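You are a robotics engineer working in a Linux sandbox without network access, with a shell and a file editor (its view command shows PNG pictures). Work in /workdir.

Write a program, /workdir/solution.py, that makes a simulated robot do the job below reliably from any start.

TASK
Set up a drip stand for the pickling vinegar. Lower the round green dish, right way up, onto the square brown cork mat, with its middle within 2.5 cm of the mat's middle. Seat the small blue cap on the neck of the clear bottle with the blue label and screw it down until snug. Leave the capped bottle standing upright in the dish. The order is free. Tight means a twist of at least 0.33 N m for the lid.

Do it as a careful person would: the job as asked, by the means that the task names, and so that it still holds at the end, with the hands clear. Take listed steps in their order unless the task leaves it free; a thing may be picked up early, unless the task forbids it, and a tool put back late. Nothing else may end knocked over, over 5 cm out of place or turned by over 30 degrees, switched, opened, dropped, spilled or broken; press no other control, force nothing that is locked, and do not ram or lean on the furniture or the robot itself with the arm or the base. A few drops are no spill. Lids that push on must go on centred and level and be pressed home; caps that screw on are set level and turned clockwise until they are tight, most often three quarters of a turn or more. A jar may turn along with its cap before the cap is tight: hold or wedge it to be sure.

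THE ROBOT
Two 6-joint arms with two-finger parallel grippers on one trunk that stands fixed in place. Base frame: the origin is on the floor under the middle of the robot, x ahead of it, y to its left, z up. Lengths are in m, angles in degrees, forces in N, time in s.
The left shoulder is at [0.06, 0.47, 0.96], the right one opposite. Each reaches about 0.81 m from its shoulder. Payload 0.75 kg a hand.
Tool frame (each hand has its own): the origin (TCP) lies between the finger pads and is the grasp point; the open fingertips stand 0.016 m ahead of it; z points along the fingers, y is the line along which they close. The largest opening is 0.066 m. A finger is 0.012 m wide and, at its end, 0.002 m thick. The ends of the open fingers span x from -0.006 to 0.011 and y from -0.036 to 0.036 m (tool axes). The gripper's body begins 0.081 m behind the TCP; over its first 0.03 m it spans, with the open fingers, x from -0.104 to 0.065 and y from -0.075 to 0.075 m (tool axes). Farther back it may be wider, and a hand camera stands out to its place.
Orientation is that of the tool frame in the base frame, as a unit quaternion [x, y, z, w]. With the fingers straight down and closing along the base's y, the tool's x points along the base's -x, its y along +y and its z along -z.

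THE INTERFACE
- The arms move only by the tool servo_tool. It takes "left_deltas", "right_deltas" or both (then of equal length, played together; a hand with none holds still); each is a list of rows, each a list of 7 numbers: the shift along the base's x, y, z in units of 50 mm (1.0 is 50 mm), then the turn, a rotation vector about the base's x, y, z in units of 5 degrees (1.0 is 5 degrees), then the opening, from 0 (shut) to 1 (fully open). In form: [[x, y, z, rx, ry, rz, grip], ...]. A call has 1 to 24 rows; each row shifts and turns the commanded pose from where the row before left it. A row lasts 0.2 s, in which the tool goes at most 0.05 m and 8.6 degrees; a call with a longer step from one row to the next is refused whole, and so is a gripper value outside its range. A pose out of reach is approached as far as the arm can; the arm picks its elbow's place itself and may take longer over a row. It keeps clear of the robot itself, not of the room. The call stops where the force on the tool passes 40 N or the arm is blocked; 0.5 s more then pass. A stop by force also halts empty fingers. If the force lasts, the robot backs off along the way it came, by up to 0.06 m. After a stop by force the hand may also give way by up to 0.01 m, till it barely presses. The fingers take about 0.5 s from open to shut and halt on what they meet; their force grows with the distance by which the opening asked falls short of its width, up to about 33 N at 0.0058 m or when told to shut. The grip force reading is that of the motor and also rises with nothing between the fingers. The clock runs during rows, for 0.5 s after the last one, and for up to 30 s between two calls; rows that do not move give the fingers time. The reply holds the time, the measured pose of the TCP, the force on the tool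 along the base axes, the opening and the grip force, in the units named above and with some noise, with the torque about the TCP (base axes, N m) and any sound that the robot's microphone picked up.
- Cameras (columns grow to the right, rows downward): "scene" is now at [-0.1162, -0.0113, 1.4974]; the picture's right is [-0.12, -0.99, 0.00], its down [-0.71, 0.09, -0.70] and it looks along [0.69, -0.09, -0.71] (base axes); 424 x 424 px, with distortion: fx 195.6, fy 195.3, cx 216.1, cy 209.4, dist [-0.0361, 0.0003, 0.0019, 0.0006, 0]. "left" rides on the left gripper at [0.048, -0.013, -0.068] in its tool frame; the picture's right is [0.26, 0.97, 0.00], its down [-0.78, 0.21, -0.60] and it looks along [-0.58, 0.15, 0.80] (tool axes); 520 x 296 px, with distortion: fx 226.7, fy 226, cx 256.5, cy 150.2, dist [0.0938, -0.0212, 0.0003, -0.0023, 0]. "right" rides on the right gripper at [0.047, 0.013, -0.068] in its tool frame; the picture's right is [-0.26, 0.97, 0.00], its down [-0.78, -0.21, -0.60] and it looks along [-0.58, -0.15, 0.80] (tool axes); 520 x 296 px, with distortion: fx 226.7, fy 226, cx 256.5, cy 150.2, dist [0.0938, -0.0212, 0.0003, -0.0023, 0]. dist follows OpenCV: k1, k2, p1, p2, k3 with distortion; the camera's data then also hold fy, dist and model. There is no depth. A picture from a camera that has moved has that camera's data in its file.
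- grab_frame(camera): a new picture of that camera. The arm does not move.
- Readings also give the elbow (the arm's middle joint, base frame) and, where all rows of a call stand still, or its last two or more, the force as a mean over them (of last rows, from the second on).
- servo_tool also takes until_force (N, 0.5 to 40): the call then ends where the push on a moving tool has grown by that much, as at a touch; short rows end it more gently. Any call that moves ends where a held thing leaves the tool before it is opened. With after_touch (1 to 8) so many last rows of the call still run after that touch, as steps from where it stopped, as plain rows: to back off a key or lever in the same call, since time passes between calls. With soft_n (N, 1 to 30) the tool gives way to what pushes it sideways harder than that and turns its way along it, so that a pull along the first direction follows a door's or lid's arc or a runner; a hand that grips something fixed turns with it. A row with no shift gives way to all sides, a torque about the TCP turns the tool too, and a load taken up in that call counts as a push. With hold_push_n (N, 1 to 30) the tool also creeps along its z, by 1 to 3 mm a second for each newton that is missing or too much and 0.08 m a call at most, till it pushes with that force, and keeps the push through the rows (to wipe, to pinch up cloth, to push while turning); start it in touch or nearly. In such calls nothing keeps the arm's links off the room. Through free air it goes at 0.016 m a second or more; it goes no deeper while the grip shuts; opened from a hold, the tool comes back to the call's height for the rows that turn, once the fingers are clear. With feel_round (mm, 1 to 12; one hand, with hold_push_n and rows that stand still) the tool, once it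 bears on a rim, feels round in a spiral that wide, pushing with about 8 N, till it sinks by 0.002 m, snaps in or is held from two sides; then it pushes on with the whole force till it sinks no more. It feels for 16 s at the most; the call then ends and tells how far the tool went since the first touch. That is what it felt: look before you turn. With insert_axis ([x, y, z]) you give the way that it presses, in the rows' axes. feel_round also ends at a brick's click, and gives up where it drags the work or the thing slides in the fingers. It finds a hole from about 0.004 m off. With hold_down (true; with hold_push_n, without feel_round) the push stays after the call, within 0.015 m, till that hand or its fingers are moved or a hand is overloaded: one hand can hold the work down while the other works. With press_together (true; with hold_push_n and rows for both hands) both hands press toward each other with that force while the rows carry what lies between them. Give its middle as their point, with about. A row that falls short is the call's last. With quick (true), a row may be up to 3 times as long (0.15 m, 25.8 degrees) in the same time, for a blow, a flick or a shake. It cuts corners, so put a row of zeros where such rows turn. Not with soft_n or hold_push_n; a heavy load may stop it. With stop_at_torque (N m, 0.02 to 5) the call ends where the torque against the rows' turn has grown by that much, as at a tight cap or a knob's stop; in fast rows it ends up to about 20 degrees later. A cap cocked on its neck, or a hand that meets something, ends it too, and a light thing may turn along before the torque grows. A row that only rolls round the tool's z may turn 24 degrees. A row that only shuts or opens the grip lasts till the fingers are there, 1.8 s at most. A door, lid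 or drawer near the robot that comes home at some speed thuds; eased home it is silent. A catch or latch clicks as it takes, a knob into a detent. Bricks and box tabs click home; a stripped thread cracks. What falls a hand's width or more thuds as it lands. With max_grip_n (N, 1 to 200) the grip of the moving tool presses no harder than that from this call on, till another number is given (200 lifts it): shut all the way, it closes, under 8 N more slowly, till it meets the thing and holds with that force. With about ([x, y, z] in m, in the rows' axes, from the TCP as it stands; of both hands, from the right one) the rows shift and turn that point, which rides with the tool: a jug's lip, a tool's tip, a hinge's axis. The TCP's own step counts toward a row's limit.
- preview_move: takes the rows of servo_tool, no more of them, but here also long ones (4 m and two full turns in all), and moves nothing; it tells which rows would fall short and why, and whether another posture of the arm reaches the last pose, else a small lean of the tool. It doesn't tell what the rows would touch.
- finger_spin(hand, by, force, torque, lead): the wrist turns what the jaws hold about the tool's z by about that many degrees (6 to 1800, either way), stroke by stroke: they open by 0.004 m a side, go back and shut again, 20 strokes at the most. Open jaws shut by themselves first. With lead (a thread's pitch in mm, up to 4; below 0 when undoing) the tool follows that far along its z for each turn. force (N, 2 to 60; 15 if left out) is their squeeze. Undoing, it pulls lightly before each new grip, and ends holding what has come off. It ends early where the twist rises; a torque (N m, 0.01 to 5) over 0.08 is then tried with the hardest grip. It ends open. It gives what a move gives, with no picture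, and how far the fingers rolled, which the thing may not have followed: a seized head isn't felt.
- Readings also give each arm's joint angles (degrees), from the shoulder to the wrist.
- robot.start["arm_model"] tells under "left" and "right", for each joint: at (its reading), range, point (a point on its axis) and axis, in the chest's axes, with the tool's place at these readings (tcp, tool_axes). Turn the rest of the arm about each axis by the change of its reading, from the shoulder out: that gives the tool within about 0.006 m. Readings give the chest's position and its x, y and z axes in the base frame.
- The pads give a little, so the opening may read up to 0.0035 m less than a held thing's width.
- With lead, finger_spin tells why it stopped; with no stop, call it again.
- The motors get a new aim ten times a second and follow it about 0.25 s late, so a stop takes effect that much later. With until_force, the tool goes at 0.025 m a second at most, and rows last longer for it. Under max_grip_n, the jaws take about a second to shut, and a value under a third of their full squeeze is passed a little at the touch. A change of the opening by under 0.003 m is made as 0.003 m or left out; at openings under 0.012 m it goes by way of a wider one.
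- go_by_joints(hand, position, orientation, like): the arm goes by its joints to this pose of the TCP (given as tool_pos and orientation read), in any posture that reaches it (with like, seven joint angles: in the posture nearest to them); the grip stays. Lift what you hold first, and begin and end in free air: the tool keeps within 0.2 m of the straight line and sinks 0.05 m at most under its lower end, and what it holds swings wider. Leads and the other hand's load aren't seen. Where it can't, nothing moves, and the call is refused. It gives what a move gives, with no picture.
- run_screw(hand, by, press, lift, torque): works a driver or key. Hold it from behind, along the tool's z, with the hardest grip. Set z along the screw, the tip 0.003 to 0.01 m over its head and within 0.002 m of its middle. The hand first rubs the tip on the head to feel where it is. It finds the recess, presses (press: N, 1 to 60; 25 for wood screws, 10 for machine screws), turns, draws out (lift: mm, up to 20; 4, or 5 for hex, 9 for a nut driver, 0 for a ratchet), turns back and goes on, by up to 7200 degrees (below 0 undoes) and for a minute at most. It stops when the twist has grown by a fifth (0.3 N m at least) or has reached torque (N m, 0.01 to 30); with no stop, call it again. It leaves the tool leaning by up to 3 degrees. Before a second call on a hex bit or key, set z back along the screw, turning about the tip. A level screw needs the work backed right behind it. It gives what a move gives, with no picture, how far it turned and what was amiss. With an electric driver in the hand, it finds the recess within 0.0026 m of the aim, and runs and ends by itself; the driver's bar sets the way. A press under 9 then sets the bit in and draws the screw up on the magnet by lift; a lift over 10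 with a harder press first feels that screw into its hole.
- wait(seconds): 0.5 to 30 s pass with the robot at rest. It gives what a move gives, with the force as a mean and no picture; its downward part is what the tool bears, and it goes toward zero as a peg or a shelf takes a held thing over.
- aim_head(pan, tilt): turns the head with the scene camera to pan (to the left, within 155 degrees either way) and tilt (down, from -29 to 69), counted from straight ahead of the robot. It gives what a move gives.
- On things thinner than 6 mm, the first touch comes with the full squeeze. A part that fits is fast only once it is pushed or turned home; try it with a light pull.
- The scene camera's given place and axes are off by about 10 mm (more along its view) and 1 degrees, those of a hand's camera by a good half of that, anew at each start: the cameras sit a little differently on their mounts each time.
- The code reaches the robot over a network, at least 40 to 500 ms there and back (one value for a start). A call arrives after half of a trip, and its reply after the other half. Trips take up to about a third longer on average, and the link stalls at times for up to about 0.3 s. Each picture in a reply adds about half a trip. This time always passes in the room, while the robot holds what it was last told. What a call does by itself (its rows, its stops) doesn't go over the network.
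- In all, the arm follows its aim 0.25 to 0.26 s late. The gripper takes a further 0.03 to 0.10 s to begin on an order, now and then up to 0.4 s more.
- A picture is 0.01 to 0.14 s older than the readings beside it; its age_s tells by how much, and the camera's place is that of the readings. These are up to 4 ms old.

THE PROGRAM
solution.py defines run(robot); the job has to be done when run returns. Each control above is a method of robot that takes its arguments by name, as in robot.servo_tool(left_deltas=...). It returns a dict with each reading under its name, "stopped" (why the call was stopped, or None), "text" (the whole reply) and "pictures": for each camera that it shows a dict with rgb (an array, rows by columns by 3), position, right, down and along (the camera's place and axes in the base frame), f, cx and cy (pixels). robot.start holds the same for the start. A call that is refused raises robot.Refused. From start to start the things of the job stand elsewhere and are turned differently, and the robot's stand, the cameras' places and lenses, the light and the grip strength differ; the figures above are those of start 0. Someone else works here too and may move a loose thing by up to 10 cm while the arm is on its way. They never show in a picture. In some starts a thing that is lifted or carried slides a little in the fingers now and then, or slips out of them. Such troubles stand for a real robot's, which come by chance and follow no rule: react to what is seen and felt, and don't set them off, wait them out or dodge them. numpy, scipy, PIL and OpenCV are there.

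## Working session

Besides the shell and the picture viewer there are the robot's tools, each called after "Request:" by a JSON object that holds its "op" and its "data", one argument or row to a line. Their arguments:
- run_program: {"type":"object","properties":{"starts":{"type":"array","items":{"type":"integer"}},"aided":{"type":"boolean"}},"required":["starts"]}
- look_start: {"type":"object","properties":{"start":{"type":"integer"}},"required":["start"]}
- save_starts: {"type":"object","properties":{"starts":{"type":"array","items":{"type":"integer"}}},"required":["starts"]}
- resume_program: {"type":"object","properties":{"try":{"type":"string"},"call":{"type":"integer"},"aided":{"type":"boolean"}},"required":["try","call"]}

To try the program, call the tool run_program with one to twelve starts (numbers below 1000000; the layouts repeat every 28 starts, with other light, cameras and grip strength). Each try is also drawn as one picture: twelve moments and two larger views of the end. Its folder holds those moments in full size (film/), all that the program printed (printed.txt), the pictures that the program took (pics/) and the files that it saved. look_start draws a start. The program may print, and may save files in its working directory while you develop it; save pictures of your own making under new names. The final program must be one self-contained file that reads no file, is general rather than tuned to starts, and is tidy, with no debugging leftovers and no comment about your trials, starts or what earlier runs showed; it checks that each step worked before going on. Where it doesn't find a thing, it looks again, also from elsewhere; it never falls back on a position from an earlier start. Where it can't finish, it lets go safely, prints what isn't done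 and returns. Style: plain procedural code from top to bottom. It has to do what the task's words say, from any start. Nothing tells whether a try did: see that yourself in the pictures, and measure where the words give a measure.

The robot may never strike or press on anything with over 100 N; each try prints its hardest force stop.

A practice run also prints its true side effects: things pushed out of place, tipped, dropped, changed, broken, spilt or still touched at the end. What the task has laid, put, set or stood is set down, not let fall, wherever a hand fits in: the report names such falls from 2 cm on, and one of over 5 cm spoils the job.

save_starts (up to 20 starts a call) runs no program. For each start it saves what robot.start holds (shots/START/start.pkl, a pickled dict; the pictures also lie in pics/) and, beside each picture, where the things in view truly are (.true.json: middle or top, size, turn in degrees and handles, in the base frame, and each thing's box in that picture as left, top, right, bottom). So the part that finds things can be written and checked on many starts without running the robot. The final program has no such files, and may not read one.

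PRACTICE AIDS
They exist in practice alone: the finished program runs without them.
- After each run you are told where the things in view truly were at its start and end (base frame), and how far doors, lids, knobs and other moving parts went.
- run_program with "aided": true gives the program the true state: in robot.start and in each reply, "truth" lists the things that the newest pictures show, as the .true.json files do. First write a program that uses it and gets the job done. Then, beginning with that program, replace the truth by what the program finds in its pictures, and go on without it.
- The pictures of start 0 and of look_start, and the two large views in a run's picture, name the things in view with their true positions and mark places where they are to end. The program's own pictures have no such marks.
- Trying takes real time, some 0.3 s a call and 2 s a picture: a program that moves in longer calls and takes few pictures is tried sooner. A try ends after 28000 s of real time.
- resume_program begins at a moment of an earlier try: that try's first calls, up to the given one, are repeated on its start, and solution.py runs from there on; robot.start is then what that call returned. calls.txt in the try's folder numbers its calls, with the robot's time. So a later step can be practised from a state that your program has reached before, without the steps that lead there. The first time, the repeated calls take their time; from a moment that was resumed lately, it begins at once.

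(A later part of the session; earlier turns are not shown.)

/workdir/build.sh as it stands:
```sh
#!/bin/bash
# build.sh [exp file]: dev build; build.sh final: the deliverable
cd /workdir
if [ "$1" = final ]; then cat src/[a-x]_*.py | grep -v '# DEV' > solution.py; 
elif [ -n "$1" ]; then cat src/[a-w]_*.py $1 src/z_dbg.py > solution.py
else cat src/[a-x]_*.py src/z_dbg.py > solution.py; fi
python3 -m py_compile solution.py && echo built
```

Request:
{"op": "run_program", "data": {
  "starts": [138,139,140,141,142,143,144,145,146,147,148,149]
}}

```text
start 138: the program ran to its end; ended at 424 s after 357 calls; force stops 0; side effects: none; picture: runs/037_start138/film.png
truly, at the start (base frame, m): nut dish middle [0.5, -0.266, 0.93], turned 37.0 degrees; cork trivet middle [0.435, -0.06, 0.913], turned -80.0 degrees; condiment bottle middle [0.451, 0.144, 1.026], turned 167.0 degrees; nut dish top [0.5, -0.266, 0.914], turned 37.0 degrees; popping corn cup middle [0.39, 0.6, 0.94], turned -90.0 degrees; apple ring middle [0.36, -0.63, 0.913], turned -90.0 degrees; apple ring middle [0.435, -0.63, 0.913], turned -90.0 degrees; apple ring middle [0.51, -0.63, 0.913], turned -90.0 degrees; popper switch middle [0.513, 0.68, 0.954], turned to 0.0 degrees (shut 0.0, open 60.0); lid middle [0.42, 0.22, 0.919], turned -90.0 degrees; hot air popcorn popper middle [0.599, 0.68, 1.02], turned -90.0 degrees
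truly, at the end (base frame, m): nut dish middle [0.429, -0.058, 0.936], turned 67.0 degrees; cork trivet middle [0.435, -0.06, 0.913], turned -80.0 degrees; condiment bottle middle [0.43, -0.06, 1.036], turned 157.0 degrees; nut dish top [0.429, -0.058, 0.92], turned 67.0 degrees; popping corn cup middle [0.39, 0.6, 0.94], turned -90.0 degrees; apple ring middle [0.36, -0.63, 0.913], turned -90.0 degrees; apple ring middle [0.435, -0.63, 0.913], turned -90.0 degrees; apple ring middle [0.51, -0.63, 0.913], turned -90.0 degrees; lid middle [0.43, -0.06, 1.147], turned 136.0 degrees; hot air popcorn popper middle [0.599, 0.68, 1.02], turned -90.0 degrees
truly, parts that move: popper switch turns from 0 (shut) to 60 (open) degrees: 0 at the start, 0 to 0 on the way, 0 at the end; jar cabinet right drawer slides from 0 (shut) to 368 (open) mm: 0 at the start, 0 to 0 on the way, 0 at the end; window cabinet right drawer slides from 0 (shut) to 368 (open) mm: 0 at the start, 0 to 0 on the way, 0 at the end; popper hood turns from 0 (shut) to 100 (open) degrees: -0 at the start, -0 to -0 on the way, -0 at the end; window cabinet left drawer slides from 0 (shut) to 368 (open) mm: 0 at the start, 0 to 0 on the way, 0 at the end
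Setback: the dish slipped out of the right hand.
Done: the capped bottle stands in the dish on the mat.

start 139: the program ran to its end; ended at 449 s after 377 calls; force stops 0; side effects: none; picture: runs/037_start139/film.png
truly, at the start (base frame, m): nut dish middle [0.418, -0.322, 0.93], turned -166.0 degrees; cork trivet middle [0.392, -0.091, 0.913], turned 81.0 degrees; condiment bottle middle [0.524, 0.189, 1.026], turned -1.0 degrees; nut dish top [0.418, -0.322, 0.914], turned -166.0 degrees; apple ring middle [0.31, -0.58, 0.913], turned -90.0 degrees; apple ring middle [0.385, -0.58, 0.913], turned -90.0 degrees; popping corn cup middle [0.34, 0.65, 0.94], turned -90.0 degrees; apple ring middle [0.46, -0.58, 0.913], turned -90.0 degrees; lid middle [0.37, 0.27, 0.919], turned -90.0 degrees; popper switch middle [0.463, 0.73, 0.954], turned to 0.0 degrees (shut 0.0, open 60.0); popper hood middle [0.548, 0.769, 1.169], turned to -0.0 degrees (shut 0.0, open 100.0); lid middle [0.665, -0.5, 0.999], turned -90.0 degrees; hot air popcorn popper middle [0.549, 0.73, 1.02], turned -90.0 degrees; screw-top jelly jar middle [0.665, -0.5, 0.956], turned -90.0 degrees; pint canning jar middle [0.635, -0.27, 0.971], turned -90.0 degrees; jar cabinet right drawer middle [0.462, 0.424, 0.755], slid to 0.0 (shut 0.0, open 0.368)
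truly, at the end (base frame, m): nut dish middle [0.395, -0.101, 0.936], turned -150.0 degrees; cork trivet middle [0.392, -0.091, 0.913], turned 81.0 degrees; condiment bottle middle [0.388, -0.1, 1.036], turned -43.0 degrees; apple ring middle [0.31, -0.58, 0.913], turned -90.0 degrees; popping corn cup middle [0.34, 0.65, 0.94], turned -90.0 degrees; apple ring middle [0.385, -0.58, 0.913], turned -90.0 degrees; apple ring middle [0.46, -0.58, 0.913], turned -90.0 degrees; popper hood middle [0.548, 0.769, 1.169], turned to -0.0 degrees (shut 0.0, open 100.0); lid middle [0.388, -0.1, 1.147], turned 133.0 degrees; popper switch middle [0.463, 0.73, 0.954], turned to 0.0 degrees (shut 0.0, open 60.0); lid middle [0.665, -0.5, 0.999], turned -90.0 degrees; hot air popcorn popper middle [0.549, 0.73, 1.02], turned -90.0 degrees
truly, parts that move: popper switch turns from 0 (shut) to 60 (open) degrees: 0 at the start, 0 to 0 on the way, 0 at the end; popper hood turns from 0 (shut) to 100 (open) degrees: -0 at the start, -0 to -0 on the way, -0 at the end; jar cabinet right drawer slides from 0 (shut) to 368 (open) mm: 0 at the start, 0 to 0 on the way, 0 at the end; blind slat turns from 0 (shut) to 72 (open) degrees: 0 at the start, 0 to 0 on the way, 0 at the end; blind slat turns from 0 (shut) to 72 (open) degrees: 0 at the start, 0 to 0 on the way, 0 at the end; blind slat turns from 0 (shut) to 72 (open) degrees: 0 at the start, 0 to 0 on the way, 0 at the end; blind slat turns from 0 (shut) to 72 (open) degrees: 0 at the start, 0 to 0 on the way, 0 at the end; blind slat turns from 0 (shut) to 72 (open) degrees: 0 at the start, 0 to 0 on the way, 0 at the end
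Setback: the bottle has slid in the left hand.
Setback: the bottle slipped out of the left hand.
Done: the capped bottle stands in the dish on the mat.

start 140: the program ran to its end; ended at 578 s after 411 calls; force stops 1, the hardest at 40 N; side effects: none; picture: runs/037_start140/film.png
truly, at the start (base frame, m): nut dish middle [0.483, -0.318, 0.93], turned -47.0 degrees; cork trivet middle [0.432, 0.001, 0.913], turned 5.0 degrees; condiment bottle middle [0.477, 0.176, 1.026], turned -175.0 degrees; nut dish top [0.483, -0.318, 0.914], turned -47.0 degrees; apple ring middle [0.41, -0.58, 0.913], turned -90.0 degrees; popping corn cup middle [0.44, 0.65, 0.94], turned -90.0 degrees; apple ring middle [0.485, -0.58, 0.913], turned -90.0 degrees; lid middle [0.47, 0.27, 0.919], turned -90.0 degrees; apple ring middle [0.56, -0.58, 0.913], turned -90.0 degrees; lid middle [0.675, -0.5, 0.999], turned -90.0 degrees; popper switch middle [0.563, 0.73, 0.954], turned to 0.0 degrees (shut 0.0, open 60.0); screw-top jelly jar middle [0.675, -0.5, 0.956], turned -90.0 degrees; pint canning jar middle [0.645, -0.27, 0.971], turned -90.0 degrees
truly, at the end (base frame, m): nut dish middle [0.431, 0.002, 0.936], turned -11.0 degrees; cork trivet middle [0.432, 0.002, 0.913], turned 5.0 degrees; condiment bottle middle [0.427, 0.002, 1.036], turned 159.0 degrees; apple ring middle [0.41, -0.58, 0.913], turned -90.0 degrees; popping corn cup middle [0.44, 0.65, 0.94], turned -90.0 degrees; apple ring middle [0.485, -0.58, 0.913], turned -90.0 degrees; apple ring middle [0.56, -0.58, 0.913], turned -90.0 degrees; lid middle [0.675, -0.5, 0.999], turned -90.0 degrees
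truly, parts that move: popper switch turns from 0 (shut) to 60 (open) degrees: 0 at the start, 0 to 0 on the way, 0 at the end; jar cabinet right drawer slides from 0 (shut) to 368 (open) mm: 0 at the start, 0 to 0 on the way, 0 at the end; window cabinet right drawer slides from 0 (shut) to 368 (open) mm: 0 at the start, 0 to 0 on the way, 0 at the end; popper hood turns from 0 (shut) to 100 (open) degrees: -0 at the start, -0 to -0 on the way, -0 at the end; window cabinet left drawer slides from 0 (shut) to 368 (open) mm: 0 at the start, 0 to 0 on the way, 0 at the end
Done: the capped bottle stands in the dish on the mat.

start 141: the program ran to its end; ended at 381 s after 327 calls; force stops 0; side effects: none; picture: runs/037_start141/film.png
truly, at the start (base frame, m): nut dish middle [0.382, -0.25, 0.93], turned -105.0 degrees; cork trivet middle [0.365, -0.006, 0.913], turned -78.0 degrees; condiment bottle middle [0.488, 0.182, 1.026], turned 120.0 degrees; nut dish top [0.382, -0.25, 0.914], turned -105.0 degrees; apple ring middle [0.31, -0.58, 0.913], turned -90.0 degrees; apple ring middle [0.385, -0.58, 0.913], turned -90.0 degrees; popping corn cup middle [0.34, 0.65, 0.94], turned -90.0 degrees; apple ring middle [0.46, -0.58, 0.913], turned -90.0 degrees; lid middle [0.37, 0.27, 0.919], turned -90.0 degrees; lid middle [0.63, -0.465, 0.999], turned -90.0 degrees; popper switch middle [0.463, 0.73, 0.954], turned to 0.0 degrees (shut 0.0, open 60.0); popper hood middle [0.548, 0.769, 1.169], turned to -0.0 degrees (shut 0.0, open 100.0); screw-top jelly jar middle [0.63, -0.465, 0.956], turned -90.0 degrees; hot air popcorn popper middle [0.549, 0.73, 1.02], turned -90.0 degrees; pint canning jar middle [0.6, -0.235, 0.971], turned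 -90.0 degrees; jar cabinet right drawer middle [0.462, 0.424, 0.755], slid to 0.0 (shut 0.0, open 0.368)
truly, at the end (base frame, m): nut dish middle [0.362, -0.005, 0.936], turned -80.0 degrees; cork trivet middle [0.365, -0.005, 0.913], turned -78.0 degrees; condiment bottle middle [0.368, -0.007, 1.036], turned 85.0 degrees; nut dish top [0.362, -0.005, 0.92], turned -80.0 degrees; apple ring middle [0.31, -0.58, 0.913], turned -90.0 degrees; popping corn cup middle [0.34, 0.65, 0.94], turned -90.0 degrees; apple ring middle [0.385, -0.58, 0.913], turned -90.0 degrees; apple ring middle [0.46, -0.58, 0.913], turned -90.0 degrees; popper hood middle [0.548, 0.769, 1.169], turned to -0.0 degrees (shut 0.0, open 100.0); popper switch middle [0.463, 0.73, 0.954], turned to 0.0 degrees (shut 0.0, open 60.0); lid middle [0.63, -0.465, 0.999], turned -90.0 degrees; hot air popcorn popper middle [0.549, 0.73, 1.02], turned -90.0 degrees; screw-top jelly jar middle [0.63, -0.465, 0.956], turned -90.0 degrees
truly, parts that move: popper switch turns from 0 (shut) to 60 (open) degrees: 0 at the start, 0 to 0 on the way, 0 at the end; popper hood turns from 0 (shut) to 100 (open) degrees: -0 at the start, -0 to -0 on the way, -0 at the end; jar cabinet right drawer slides from 0 (shut) to 368 (open) mm: 0 at the start, 0 to 0 on the way, 0 at the end; blind slat turns from 0 (shut) to 72 (open) degrees: 0 at the start, 0 to 0 on the way, 0 at the end; blind slat turns from 0 (shut) to 72 (open) degrees: 0 at the start, 0 to 0 on the way, 0 at the end; blind slat turns from 0 (shut) to 72 (open) degrees: 0 at the start, 0 to 0 on the way, 0 at the end; blind slat turns from 0 (shut) to 72 (open) degrees: 0 at the start, 0 to 0 on the way, 0 at the end; blind slat turns from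 0 (shut) to 72 (open) degrees: 0 at the start, 0 to 0 on the way, 0 at the end
Done: the capped bottle stands in the dish on the mat.

start 142: the program ran to its end; ended at 406 s after 347 calls; force stops 0; side effects: none; picture: runs/037_start142/film.png
truly, at the start (base frame, m): nut dish middle [0.525, -0.243, 0.93], turned -109.0 degrees; cork trivet middle [0.435, 0.045, 0.913], turned -158.0 degrees; condiment bottle middle [0.534, 0.215, 1.026], turned 89.0 degrees; nut dish top [0.525, -0.243, 0.914], turned -109.0 degrees; apple ring middle [0.36, -0.58, 0.913], turned -90.0 degrees; apple ring middle [0.435, -0.58, 0.913], turned -90.0 degrees; popping corn cup middle [0.39, 0.65, 0.94], turned -90.0 degrees; lid middle [0.42, 0.27, 0.919], turned -90.0 degrees; apple ring middle [0.51, -0.58, 0.913], turned -90.0 degrees; popper switch middle [0.513, 0.73, 0.954], turned to 0.0 degrees (shut 0.0, open 60.0); popper hood middle [0.598, 0.769, 1.169], turned to -0.0 degrees (shut 0.0, open 100.0); hot air popcorn popper middle [0.599, 0.73, 1.02], turned -90.0 degrees
truly, at the end (base frame, m): nut dish middle [0.429, 0.045, 0.936], turned -78.0 degrees; cork trivet middle [0.435, 0.045, 0.913], turned -158.0 degrees; condiment bottle middle [0.42, 0.05, 1.036], turned 68.0 degrees; apple ring middle [0.36, -0.58, 0.913], turned -90.0 degrees; popping corn cup middle [0.39, 0.65, 0.94], turned -90.0 degrees; apple ring middle [0.435, -0.58, 0.913], turned -90.0 degrees; apple ring middle [0.51, -0.58, 0.913], turned -90.0 degrees; popper hood middle [0.598, 0.769, 1.169], turned to -0.0 degrees (shut 0.0, open 100.0); popper switch middle [0.513, 0.73, 0.954], turned to 0.0 degrees (shut 0.0, open 60.0); lid middle [0.42,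 0.05, 1.147], turned 137.0 degrees
truly, parts that move: popper switch turns from 0 (shut) to 60 (open) degrees: 0 at the start, 0 to 0 on the way, 0 at the end; popper hood turns from 0 (shut) to 100 (open) degrees: -0 at the start, -0 to -0 on the way, -0 at the end; jar cabinet right drawer slides from 0 (shut) to 368 (open) mm: 0 at the start, 0 to 0 on the way, 0 at the end; window cabinet right drawer slides from 0 (shut) to 368 (open) mm: 0 at the start, 0 to 0 on the way, 0 at the end; window cabinet left drawer slides from 0 (shut) to 368 (open) mm: 0 at the start, 0 to 0 on the way, 0 at the end; blind slat turns from 0 (shut) to 72 (open) degrees: 0 at the start, 0 to 0 on the way, 0 at the end; blind slat turns from 0 (shut) to 72 (open) degrees: 0 at the start, 0 to 0 on the way, 0 at the end
Done: the capped bottle stands in the dish on the mat.

start 143: the program ran to its end; ended at 400 s after 324 calls; force stops 0; side effects: none; picture: runs/037_start143/film.png
truly, at the start (base frame, m): nut dish middle [0.373, -0.295, 0.93], turned -74.0 degrees; cork trivet middle [0.403, 0.007, 0.913], turned -87.0 degrees; condiment bottle middle [0.441, 0.186, 1.026], turned -110.0 degrees; nut dish top [0.373, -0.295, 0.914], turned -74.0 degrees; apple ring middle [0.36, -0.53, 0.913], turned -90.0 degrees; apple ring middle [0.435, -0.53, 0.913], turned -90.0 degrees; lid middle [0.42, 0.32, 0.919], turned -90.0 degrees; apple ring middle [0.51, -0.53, 0.913], turned -90.0 degrees; popping corn cup middle [0.39, 0.7, 0.94], turned -90.0 degrees; lid middle [0.637, -0.45, 0.999], turned -90.0 degrees; screw-top jelly jar middle [0.637, -0.45, 0.956], turned -90.0 degrees; pint canning jar middle [0.607, -0.22, 0.971], turned -90.0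 degrees
truly, at the end (base frame, m): nut dish middle [0.403, 0.009, 0.936], turned -49.0 degrees; cork trivet middle [0.404, 0.008, 0.913], turned -87.0 degrees; condiment bottle middle [0.402, 0.011, 1.036], turned -143.0 degrees; apple ring middle [0.36, -0.53, 0.913], turned -90.0 degrees; apple ring middle [0.435, -0.53, 0.913], turned -90.0 degrees; popping corn cup middle [0.39, 0.7, 0.94], turned -90.0 degrees; apple ring middle [0.51, -0.53, 0.913], turned -90.0 degrees; lid middle [0.637, -0.45, 0.999], turned -90.0 degrees; screw-top jelly jar middle [0.637, -0.45, 0.956], turned -90.0 degrees
truly, parts that move: window cabinet right drawer slides from 0 (shut) to 368 (open) mm: 0 at the start, 0 to 0 on the way, 0 at the end; jar cabinet right drawer slides from 0 (shut) to 368 (open) mm: 0 at the start, 0 to 0 on the way, 0 at the end; dehydrator top tray slides from 0 (shut) to 190 (open) mm: 0 at the start, 0 to 0 on the way, 0 at the end; popper switch turns from 0 (shut) to 60 (open) degrees: 0 at the start, 0 to 0 on the way, 0 at the end; window cabinet left drawer slides from 0 (shut) to 368 (open) mm: 0 at the start, 0 to 0 on the way, 0 at the end
Setback: the bottle has slid in the left hand.
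While letting go: the bottle slipped out of the left hand.
Done: the capped bottle stands in the dish on the mat.

start 144: the program ran to its end; ended at 450 s after 332 calls; force stops 0; side effects: none; picture: runs/037_start144/film.png
truly, at the start (base frame, m): nut dish middle [0.358, -0.371, 0.93], turned -114.0 degrees; cork trivet middle [0.438, -0.051, 0.913], turned -84.0 degrees; condiment bottle middle [0.374, 0.13, 1.026], turned 22.0 degrees; nut dish top [0.358, -0.371, 0.914], turned -114.0 degrees; popping corn cup middle [0.34, 0.6, 0.94], turned -90.0 degrees; apple ring middle [0.31, -0.63, 0.913], turned -90.0 degrees; apple ring middle [0.385, -0.63, 0.913], turned -90.0 degrees; apple ring middle [0.46, -0.63, 0.913], turned -90.0 degrees; lid middle [0.37, 0.22, 0.919], turned -90.0 degrees; hot air popcorn popper middle [0.549, 0.68, 1.02], turned -90.0 degrees; lid middle [0.666, -0.55, 0.999], turned -90.0 degrees; pint canning jar middle [0.636, -0.32, 0.971], turned -90.0 degrees; screw-top jelly jar middle [0.666, -0.55, 0.956], turned -90.0 degrees; jar cabinet right drawer middle [0.462, 0.374, 0.755], slid to 0.0 (shut 0.0, open 0.368); window cabinet right drawer middle [0.463, -0.584, 0.756], slid to 0.0 (shut 0.0, open 0.368)
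truly, at the end (base frame, m): nut dish middle [0.431, -0.049, 0.936], turned -78.0 degrees; cork trivet middle [0.438, -0.051, 0.913], turned -84.0 degrees; condiment bottle middle [0.433, -0.049, 1.036], turned 16.0 degrees; nut dish top [0.431, -0.049, 0.92], turned -78.0 degrees; apple ring middle [0.31, -0.63, 0.913], turned -90.0 degrees; apple ring middle [0.385, -0.63, 0.913], turned -90.0 degrees; apple ring middle [0.46, -0.63, 0.913], turned -90.0 degrees; hot air popcorn popper middle [0.549, 0.68, 1.02], turned -90.0 degrees; lid middle [0.666, -0.55, 0.999], turned -90.0 degrees; lid middle [0.433, -0.049, 1.147], turned 131.0 degrees
truly, parts that move: jar cabinet right drawer slides from 0 (shut) to 368 (open) mm: 0 at the start, 0 to 0 on the way, 0 at the end; window cabinet right drawer slides from 0 (shut) to 368 (open) mm: 0 at the start, 0 to 0 on the way, 0 at the end; popper switch turns from 0 (shut) to 60 (open) degrees: 0 at the start, 0 to 0 on the way, 0 at the end; popper hood turns from 0 (shut) to 100 (open) degrees: -0 at the start, -0 to -0 on the way, -0 at the end; blind slat turns from 0 (shut) to 72 (open) degrees: 0 at the start, 0 to 0 on the way, 0 at the end; blind slat turns from 0 (shut) to 72 (open) degrees: 0 at the start, 0 to 0 on the way, 0 at the end; blind slat turns from 0 (shut) to 72 (open) degrees: 0 at the start, 0 to 0 on the way, 0 at the end; blind slat turns from 0 (shut) to 72 (open) degrees: 0 at the start, 0 to 0 on the way, 0 at the end
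Done: the capped bottle stands in the dish on the mat.

start 145: the program ran to its end; ended at 495 s after 394 calls; force stops 2, the hardest at 47 N; side effects: none; picture: runs/037_start145/film.png
truly, at the start (base frame, m): nut dish middle [0.368, -0.274, 0.93], turned 82.0 degrees; cork trivet middle [0.329, -0.07, 0.913], turned -90.0 degrees; condiment bottle middle [0.391, 0.142, 1.026], turned -158.0 degrees; nut dish top [0.368, -0.274, 0.914], turned 82.0 degrees; popping corn cup middle [0.34, 0.6, 0.94], turned -90.0 degrees; apple ring middle [0.31, -0.63, 0.913], turned -90.0 degrees; apple ring middle [0.385, -0.63, 0.913], turned -90.0 degrees; lid middle [0.559, -0.55, 0.999], turned -90.0 degrees; apple ring middle [0.46, -0.63, 0.913], turned -90.0 degrees; popper switch middle [0.463, 0.68, 0.954], turned to 0.0 degrees (shut 0.0, open 60.0); pint canning jar middle [0.529, -0.32, 0.971], turned -90.0 degrees; screw-top jelly jar middle [0.559, -0.55, 0.956], turned -90.0 degrees; lid middle [0.37, 0.22, 0.919], turned -90.0 degrees; popper hood middle [0.548, 0.719, 1.169], turned to -0.0 degrees (shut 0.0, open 100.0); hot air popcorn popper middle [0.549, 0.68, 1.02], turned -90.0 degrees; syrup pitcher middle [0.679, -0.573, 0.96], turned -90.0 degrees
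truly, at the end (base frame, m): nut dish middle [0.32, -0.069, 0.936], turned 110.0 degrees; cork trivet middle [0.329, -0.07, 0.913], turned -90.0 degrees; condiment bottle middle [0.316, -0.065, 1.036], turned -180.0 degrees; popping corn cup middle [0.34, 0.6, 0.94], turned -90.0 degrees; popper hood middle [0.548, 0.719, 1.169], turned to -0.0 degrees (shut 0.0, open 100.0); lid middle [0.559, -0.55, 0.999], turned -90.0 degrees; apple ring middle [0.31, -0.63, 0.913], turned -90.0 degrees; apple ring middle [0.385, -0.63, 0.913], turned -90.0 degrees; popper switch middle [0.463, 0.68, 0.954], turned to 0.0 degrees (shut 0.0, open 60.0); pint canning jar middle [0.529, -0.32, 0.971], turned -90.0 degrees; apple ring middle [0.46, -0.63, 0.913], turned -90.0 degrees; screw-top jelly jar middle [0.559, -0.55, 0.956], turned -90.0 degrees; hot air popcorn popper middle [0.549, 0.68, 1.02], turned -90.0 degrees; lid middle [0.316, -0.065, 1.147], turned 114.0 degrees
truly, parts that move: popper switch turns from 0 (shut) to 60 (open) degrees: 0 at the start, 0 to 0 on the way, 0 at the end; popper hood turns from 0 (shut) to 100 (open) degrees: -0 at the start, -0 to -0 on the way, -0 at the end; blind slat turns from 0 (shut) to 72 (open) degrees: 0 at the start, 0 to 0 on the way, 0 at the end; blind slat turns from 0 (shut) to 72 (open) degrees: 0 at the start, 0 to 0 on the way, 0 at the end; blind slat turns from 0 (shut) to 72 (open) degrees: 0 at the start, 0 to 0 on the way, 0 at the end; blind slat turns from 0 (shut) to 72 (open) degrees: 0 at the start, 0 to 0 on the way, 0 at the end; blind slat turns from 0 (shut) to 72 (open) degrees: 0 at the start, 0 to 0 on the way, 0 at the end; jar cabinet right drawer slides from 0 (shut) to 368 (open) mm: 0 at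 the start, 0 to 0 on the way, 0 at the end
Setback: the right hand did not get the dish.
Setback: the dish slipped out of the right hand.
Done: the capped bottle stands in the dish on the mat.

start 146: the program ran to its end; ended at 444 s after 339 calls; force stops 0; side effects: none; picture: runs/037_start146/film.png
truly, at the start (base frame, m): nut dish middle [0.447, -0.317, 0.93], turned 39.0 degrees; cork trivet middle [0.406, -0.061, 0.913], turned 82.0 degrees; condiment bottle middle [0.372, 0.109, 1.026], turned 14.0 degrees; nut dish top [0.447, -0.317, 0.914], turned 39.0 degrees; popping corn cup middle [0.39, 0.6, 0.94], turned -90.0 degrees; apple ring middle [0.36, -0.63, 0.913], turned -90.0 degrees; apple ring middle [0.435, -0.63, 0.913], turned -90.0 degrees; apple ring middle [0.51, -0.63, 0.913], turned -90.0 degrees; popper switch middle [0.513, 0.68, 0.954], turned to 0.0 degrees (shut 0.0, open 60.0); lid middle [0.42, 0.22, 0.919], turned -90.0 degrees; lid middle [0.641, -0.55, 0.999], turned -90.0 degrees; popper hood middle [0.598, 0.719, 1.169], turned to -0.0 degrees (shut 0.0, open 100.0); pint canning jar middle [0.611, -0.32, 0.971], turned -90.0 degrees; hot air popcorn popper middle [0.599, 0.68, 1.02], turned -90.0 degrees; screw-top jelly jar middle [0.641, -0.55, 0.956], turned -90.0 degrees
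truly, at the end (base frame, m): nut dish middle [0.403, -0.058, 0.936], turned 69.0 degrees; cork trivet middle [0.406, -0.061, 0.913], turned 82.0 degrees; condiment bottle middle [0.4, -0.058, 1.036], turned 6.0 degrees; popping corn cup middle [0.39, 0.6, 0.94], turned -90.0 degrees; apple ring middle [0.36, -0.63, 0.913], turned -90.0 degrees; apple ring middle [0.435, -0.63, 0.913], turned -90.0 degrees; popper hood middle [0.598, 0.719, 1.169], turned to -0.0 degrees (shut 0.0, open 100.0); apple ring middle [0.51, -0.63, 0.913], turned -90.0 degrees; popper switch middle [0.513, 0.68, 0.954], turned to 0.0 degrees (shut 0.0, open 60.0); lid middle [0.641, -0.55, 0.999], turned -90.0 degrees; pint canning jar middle [0.611, -0.32, 0.971], turned -90.0 degrees; lid middle [0.4, -0.058, 1.148], turned 138.0 degrees; screw-top jelly jar middle [0.641, -0.55, 0.956], turned -90.0 degrees; hot air popcorn popper middle [0.599, 0.68, 1.02], turned -90.0 degrees
truly, parts that move: popper switch turns from 0 (shut) to 60 (open) degrees: 0 at the start, 0 to 0 on the way, 0 at the end; popper hood turns from 0 (shut) to 100 (open) degrees: -0 at the start, -0 to -0 on the way, -0 at the end; jar cabinet right drawer slides from 0 (shut) to 368 (open) mm: 0 at the start, 0 to 0 on the way, 0 at the end; window cabinet right drawer slides from 0 (shut) to 368 (open) mm: 0 at the start, 0 to 0 on the way, 0 at the end; window cabinet left drawer slides from 0 (shut) to 368 (open) mm: 0 at the start, 0 to 0 on the way, 0 at the end
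Setback: the right hand did not get the dish.
Done: the capped bottle stands in the dish on the mat.

start 147: the program ran to its end; ended at 393 s after 302 calls; force stops 0; side effects: none; picture: runs/037_start147/film.png
truly, at the start (base frame, m): nut dish middle [0.45, -0.229, 0.93], turned -17.0 degrees; cork trivet middle [0.385, -0.013, 0.913], turned -123.0 degrees; condiment bottle middle [0.302, 0.172, 1.026], turned 3.0 degrees; nut dish top [0.45, -0.229, 0.914], turned -17.0 degrees; apple ring middle [0.31, -0.53, 0.913], turned -90.0 degrees; apple ring middle [0.385, -0.53, 0.913], turned -90.0 degrees; lid middle [0.37, 0.32, 0.919], turned -90.0 degrees; apple ring middle [0.46, -0.53, 0.913], turned -90.0 degrees; popping corn cup middle [0.34, 0.7, 0.94], turned -90.0 degrees; lid middle [0.63, -0.51, 0.999], turned -90.0 degrees; screw-top jelly jar middle [0.63, -0.51, 0.956], turned -90.0 degrees; popper switch middle [0.463, 0.78, 0.954], turned to 0.0 degrees (shut 0.0, open 60.0); pint canning jar middle [0.6, -0.28, 0.971], turned -90.0 degrees; dehydrator top tray middle [0.597, -0.76, 1.077], slid to 0.0 (shut 0.0, open 0.19); popper hood middle [0.548, 0.819, 1.169], turned to -0.0 degrees (shut 0.0, open 100.0); jar cabinet right drawer middle [0.462, 0.474, 0.755], slid to 0.0 (shut 0.0, open 0.368)
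truly, at the end (base frame, m): nut dish middle [0.379, 0.021, 0.936], turned 3.0 degrees; cork trivet middle [0.38, 0.023, 0.913], turned -120.0 degrees; condiment bottle middle [0.379, 0.017, 1.036], turned -8.0 degrees; nut dish top [0.379, 0.021, 0.92], turned 3.0 degrees; apple ring middle [0.31, -0.53, 0.913], turned -90.0 degrees; apple ring middle [0.385, -0.53, 0.913], turned -90.0 degrees; apple ring middle [0.46, -0.53, 0.913], turned -90.0 degrees; popping corn cup middle [0.34, 0.7, 0.94], turned -90.0 degrees; lid middle [0.63, -0.51, 0.999], turned -90.0 degrees; popper hood middle [0.548, 0.819, 1.169], turned to -0.0 degrees (shut 0.0, open 100.0); screw-top jelly jar middle [0.63, -0.51, 0.956], turned -90.0 degrees; popper switch middle [0.463, 0.78, 0.954], turned to 0.0 degrees (shut 0.0, open 60.0); dehydrator top tray middle [0.597, -0.76, 1.077], slid to 0.0 (shut 0.0, open 0.19)
truly, parts that move: popper switch turns from 0 (shut) to 60 (open) degrees: 0 at the start, 0 to 0 on the way, 0 at the end; dehydrator top tray slides from 0 (shut) to 190 (open) mm: 0 at the start, 0 to 0 on the way, 0 at the end; popper hood turns from 0 (shut) to 100 (open) degrees: -0 at the start, -0 to -0 on the way, -0 at the end; jar cabinet right drawer slides from 0 (shut) to 368 (open) mm: 0 at the start, 0 to 0 on the way, 0 at the end; window cabinet right drawer slides from 0 (shut) to 368 (open) mm: 0 at the start, 0 to 0 on the way, 0 at the end; dehydrator middle tray slides from 0 (shut) to 190 (open) mm: 0 at the start, 0 to 0 on the way, 0 at the end; blind slat turns from 0 (shut) to 72 (open) degrees: 0 at the start, 0 to 0 on the way, 0 at the end; blind slat turns from 0 (shut) to 72 (open) degrees: 0 at the start, 0 to 0 on the way, 0 at the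 end
Setback: the dish slipped out of the right hand.
Done: the capped bottle stands in the dish on the mat.

start 148: the program ran to its end; ended at 350 s after 299 calls; force stops 1, the hardest at 40 N; side effects: none; picture: runs/037_start148/film.png
truly, at the start (base frame, m): nut dish middle [0.439, -0.198, 0.93], turned -24.0 degrees; cork trivet middle [0.436, 0.082, 0.913], turned -88.0 degrees; condiment bottle middle [0.524, 0.271, 1.026], turned 60.0 degrees; nut dish top [0.439, -0.198, 0.914], turned -24.0 degrees; apple ring middle [0.36, -0.53, 0.913], turned -90.0 degrees; apple ring middle [0.435, -0.53, 0.913], turned -90.0 degrees; lid middle [0.42, 0.32, 0.919], turned -90.0 degrees; apple ring middle [0.51, -0.53, 0.913], turned -90.0 degrees; popping corn cup middle [0.39, 0.7, 0.94], turned -90.0 degrees; lid middle [0.68, -0.405, 0.999], turned -90.0 degrees; popper switch middle [0.513, 0.78, 0.954], turned to 0.0 degrees (shut 0.0, open 60.0); screw-top jelly jar middle [0.68, -0.405, 0.956], turned -90.0 degrees
truly, at the end (base frame, m): nut dish middle [0.437, 0.089, 0.936], turned 1.0 degrees; cork trivet middle [0.436, 0.082, 0.913], turned -88.0 degrees; condiment bottle middle [0.436, 0.088, 1.036], turned 36.0 degrees; nut dish top [0.437, 0.089, 0.92], turned 1.0 degrees; apple ring middle [0.36, -0.53, 0.913], turned -90.0 degrees; apple ring middle [0.435, -0.53, 0.913], turned -90.0 degrees; apple ring middle [0.51, -0.53, 0.913], turned -90.0 degrees; popping corn cup middle [0.39, 0.7, 0.94], turned -90.0 degrees; lid middle [0.436, 0.088, 1.148], turned 59.0 degrees; lid middle [0.68, -0.405, 0.999], turned -90.0 degrees
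truly, parts that move: popper switch turns from 0 (shut) to 60 (open) degrees: 0 at the start, 0 to 0 on the way, 0 at the end; jar cabinet right drawer slides from 0 (shut) to 368 (open) mm: 0 at the start, 0 to 0 on the way, 0 at the end; window cabinet right drawer slides from 0 (shut) to 368 (open) mm: 0 at the start, 0 to 0 on the way, 0 at the end; dehydrator top tray slides from 0 (shut) to 190 (open) mm: 0 at the start, 0 to 0 on the way, 0 at the end; dehydrator middle tray slides from 0 (shut) to 190 (open) mm: 0 at the start, 0 to 0 on the way, 0 at the end; window cabinet left drawer slides from 0 (shut) to 368 (open) mm: 0 at the start, 0 to 0 on the way, 0 at the end
Done: the capped bottle stands in the dish on the mat.

start 149: the program ran to its end; ended at 437 s after 371 calls; force stops 0; side effects: none; picture: runs/037_start149/film.png
truly, at the start (base frame, m): nut dish middle [0.376, -0.2, 0.93], turned -1.0 degrees; cork trivet middle [0.372, 0.06, 0.913], turned -93.0 degrees; condiment bottle middle [0.474, 0.296, 1.026], turned -112.0 degrees; nut dish top [0.376, -0.2, 0.914], turned -1.0 degrees; apple ring middle [0.31, -0.58, 0.913], turned -90.0 degrees; apple ring middle [0.385, -0.58, 0.913], turned -90.0 degrees; popping corn cup middle [0.34, 0.65, 0.94], turned -90.0 degrees; apple ring middle [0.46, -0.58, 0.913], turned -90.0 degrees; lid middle [0.37, 0.27, 0.919], turned -90.0 degrees; lid middle [0.63, -0.444, 0.999], turned -90.0 degrees; popper switch middle [0.463, 0.73, 0.954], turned to 0.0 degrees (shut 0.0, open 60.0); popper hood middle [0.548, 0.769, 1.169], turned to -0.0 degrees (shut 0.0, open 100.0); screw-top jelly jar middle [0.63, -0.444, 0.956], turned -90.0 degrees; hot air popcorn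 popper middle [0.549, 0.73, 1.02], turned -90.0 degrees; jar cabinet right drawer middle [0.462, 0.424, 0.755], slid to 0.0 (shut 0.0, open 0.368); window cabinet right drawer middle [0.463, -0.534, 0.756], slid to 0.0 (shut 0.0, open 0.368)
truly, at the end (base frame, m): nut dish middle [0.378, 0.053, 0.936], turned 7.0 degrees; cork trivet middle [0.372, 0.061, 0.913], turned -93.0 degrees; condiment bottle middle [0.377, 0.056, 1.036], turned -142.0 degrees; apple ring middle [0.31, -0.58, 0.913], turned -90.0 degrees; popping corn cup middle [0.34, 0.65, 0.94], turned -90.0 degrees; apple ring middle [0.385, -0.58, 0.913], turned -90.0 degrees; apple ring middle [0.46, -0.58, 0.913], turned -90.0 degrees; popper hood middle [0.548, 0.769, 1.169], turned to -0.0 degrees (shut 0.0, open 100.0); popper switch middle [0.463, 0.73, 0.954], turned to 0.0 degrees (shut 0.0, open 60.0); lid middle [0.63, -0.444, 0.999], turned -90.0 degrees; lid middle [0.377, 0.056, 1.147], turned 129.0 degrees; hot air popcorn popper middle [0.549, 0.73, 1.02], turned -90.0 degrees; screw-top jelly jar middle [0.63, -0.444, 0.956], turned -90.0 degrees
truly, parts that move: popper switch turns from 0 (shut) to 60 (open) degrees: 0 at the start, 0 to 0 on the way, 0 at the end; popper hood turns from 0 (shut) to 100 (open) degrees: -0 at the start, -0 to -0 on the way, -0 at the end; jar cabinet right drawer slides from 0 (shut) to 368 (open) mm: 0 at the start, 0 to 0 on the way, 0 at the end; window cabinet right drawer slides from 0 (shut) to 368 (open) mm: 0 at the start, 0 to 0 on the way, 0 at the end; blind slat turns from 0 (shut) to 72 (open) degrees: 0 at the start, 0 to 0 on the way, 0 at the end; blind slat turns from 0 (shut) to 72 (open) degrees: 0 at the start, 0 to 0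 on the way, 0 at the end; blind slat turns from 0 (shut) to 72 (open) degrees: 0 at the start, 0 to 0 on the way, 0 at the end; blind slat turns from 0 (shut) to 72 (open) degrees: 0 at the start, 0 to 0 on the way, 0 at the end
Setback: the bottle has slid in the left hand.
While letting go: the bottle slipped out of the left hand.
Done: the capped bottle stands in the dish on the mat.
```

```bash
cd /workdir; ls runs/037_start145 runs/037_start145/film | head -40; ls runs/037_start145/pics | wc -l; head -5 runs/037_start145/calls.txt | cut -c1-300; for s in 140 145 148; do echo == $s; grep -n -i -E "stop|force" runs/037_start$s/calls.txt | cut -c1-260; done
```

```text
runs/037_start145:
calls.txt
film
film.png
pics
printed.txt
solution.py

runs/037_start145/film:
00_0s.png
01_47s.png
02_84s.png
03_127s.png
04_180s.png
05_278s.png
06_353s.png
07_374s.png
08_420s.png
09_422s.png
10_465s.png
11_495s.png
192
1 3.8 s servo_tool
2 3.9 s grab_frame
3 4.1 s grab_frame
4 9.6 s servo_tool
5 10.8 s servo_tool
== 140
== 145
== 148
```

View /workdir/runs/037_start147/film.png

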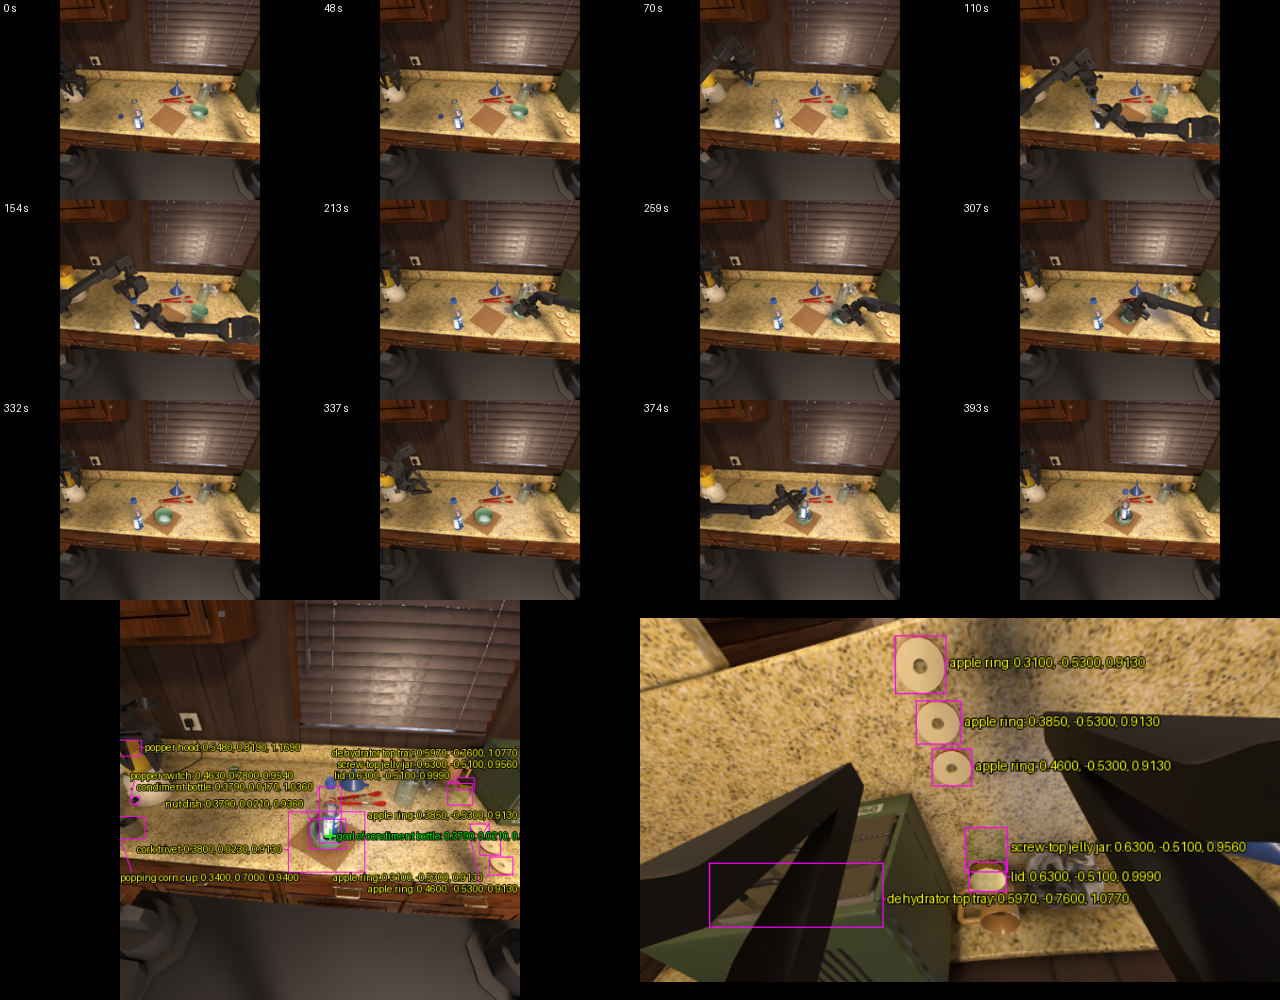

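```bash
cd /workdir; cp solution.py final_037.py; ./build.sh; cat summ.sh; cat t64.py; cat t22.py
```

```text
built
#!/bin/bash
# summ.sh run-number: what went amiss, and the last turn line
for d in runs/$1_start*; do echo "== $d"; grep -E 'SETBACK|STOP|None|Trace|Error|PECK' $d/notes.txt | grep -v 'it sank' | cut -c1-150 | awk '!s[$1]++' | head -${2:-12}; grep 'turn ' $d/notes.txt | sed -n '$p' | cut -c1-130; done
for d in runs/$1_start*; do grep ' slide ' $d/notes.txt | awk '{if($4>m||m=="")m=$4; if($4<n||n=="")n=$4; if($6<f||f=="")f=$6} END{printf "slide %s..%s fit>=%s; ", n,m,f}'; done; echo
from off import *
L,V=load(sys.argv[1]); h=sys.argv[2]
for k in range(int(sys.argv[3]),int(sys.argv[4])):
    n,kw,r=L[k]
    if 'left_tool_pos' in r:
        state['reply']=r; print(k,n,len(kw.get(h+'_deltas',[])),'t %.1f'%r['t'],tool_pose(h)[0],r[h+'_gripper_width'],r[h+'_grasp_force'],r[h+'_ft_force'],(r['stopped'] or '')[:50], [l for l in r['text'].split('\n') if 'sound' in l or 'thud' in l])
from off import *
L,V=load(sys.argv[1]); ims=[]
for v in V:
    if v['call'] in map(int,sys.argv[2:]):
        im=v['rgb'][:,:,::-1].copy()
        if v['camera']!='scene': im=im[::-1,::-1].copy()
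        cv2.putText(im,f"{v['call']} {v['camera']}",(3,14),0,0.5,(0,255,255),1); ims.append(im)
sheet(ims,3)
```

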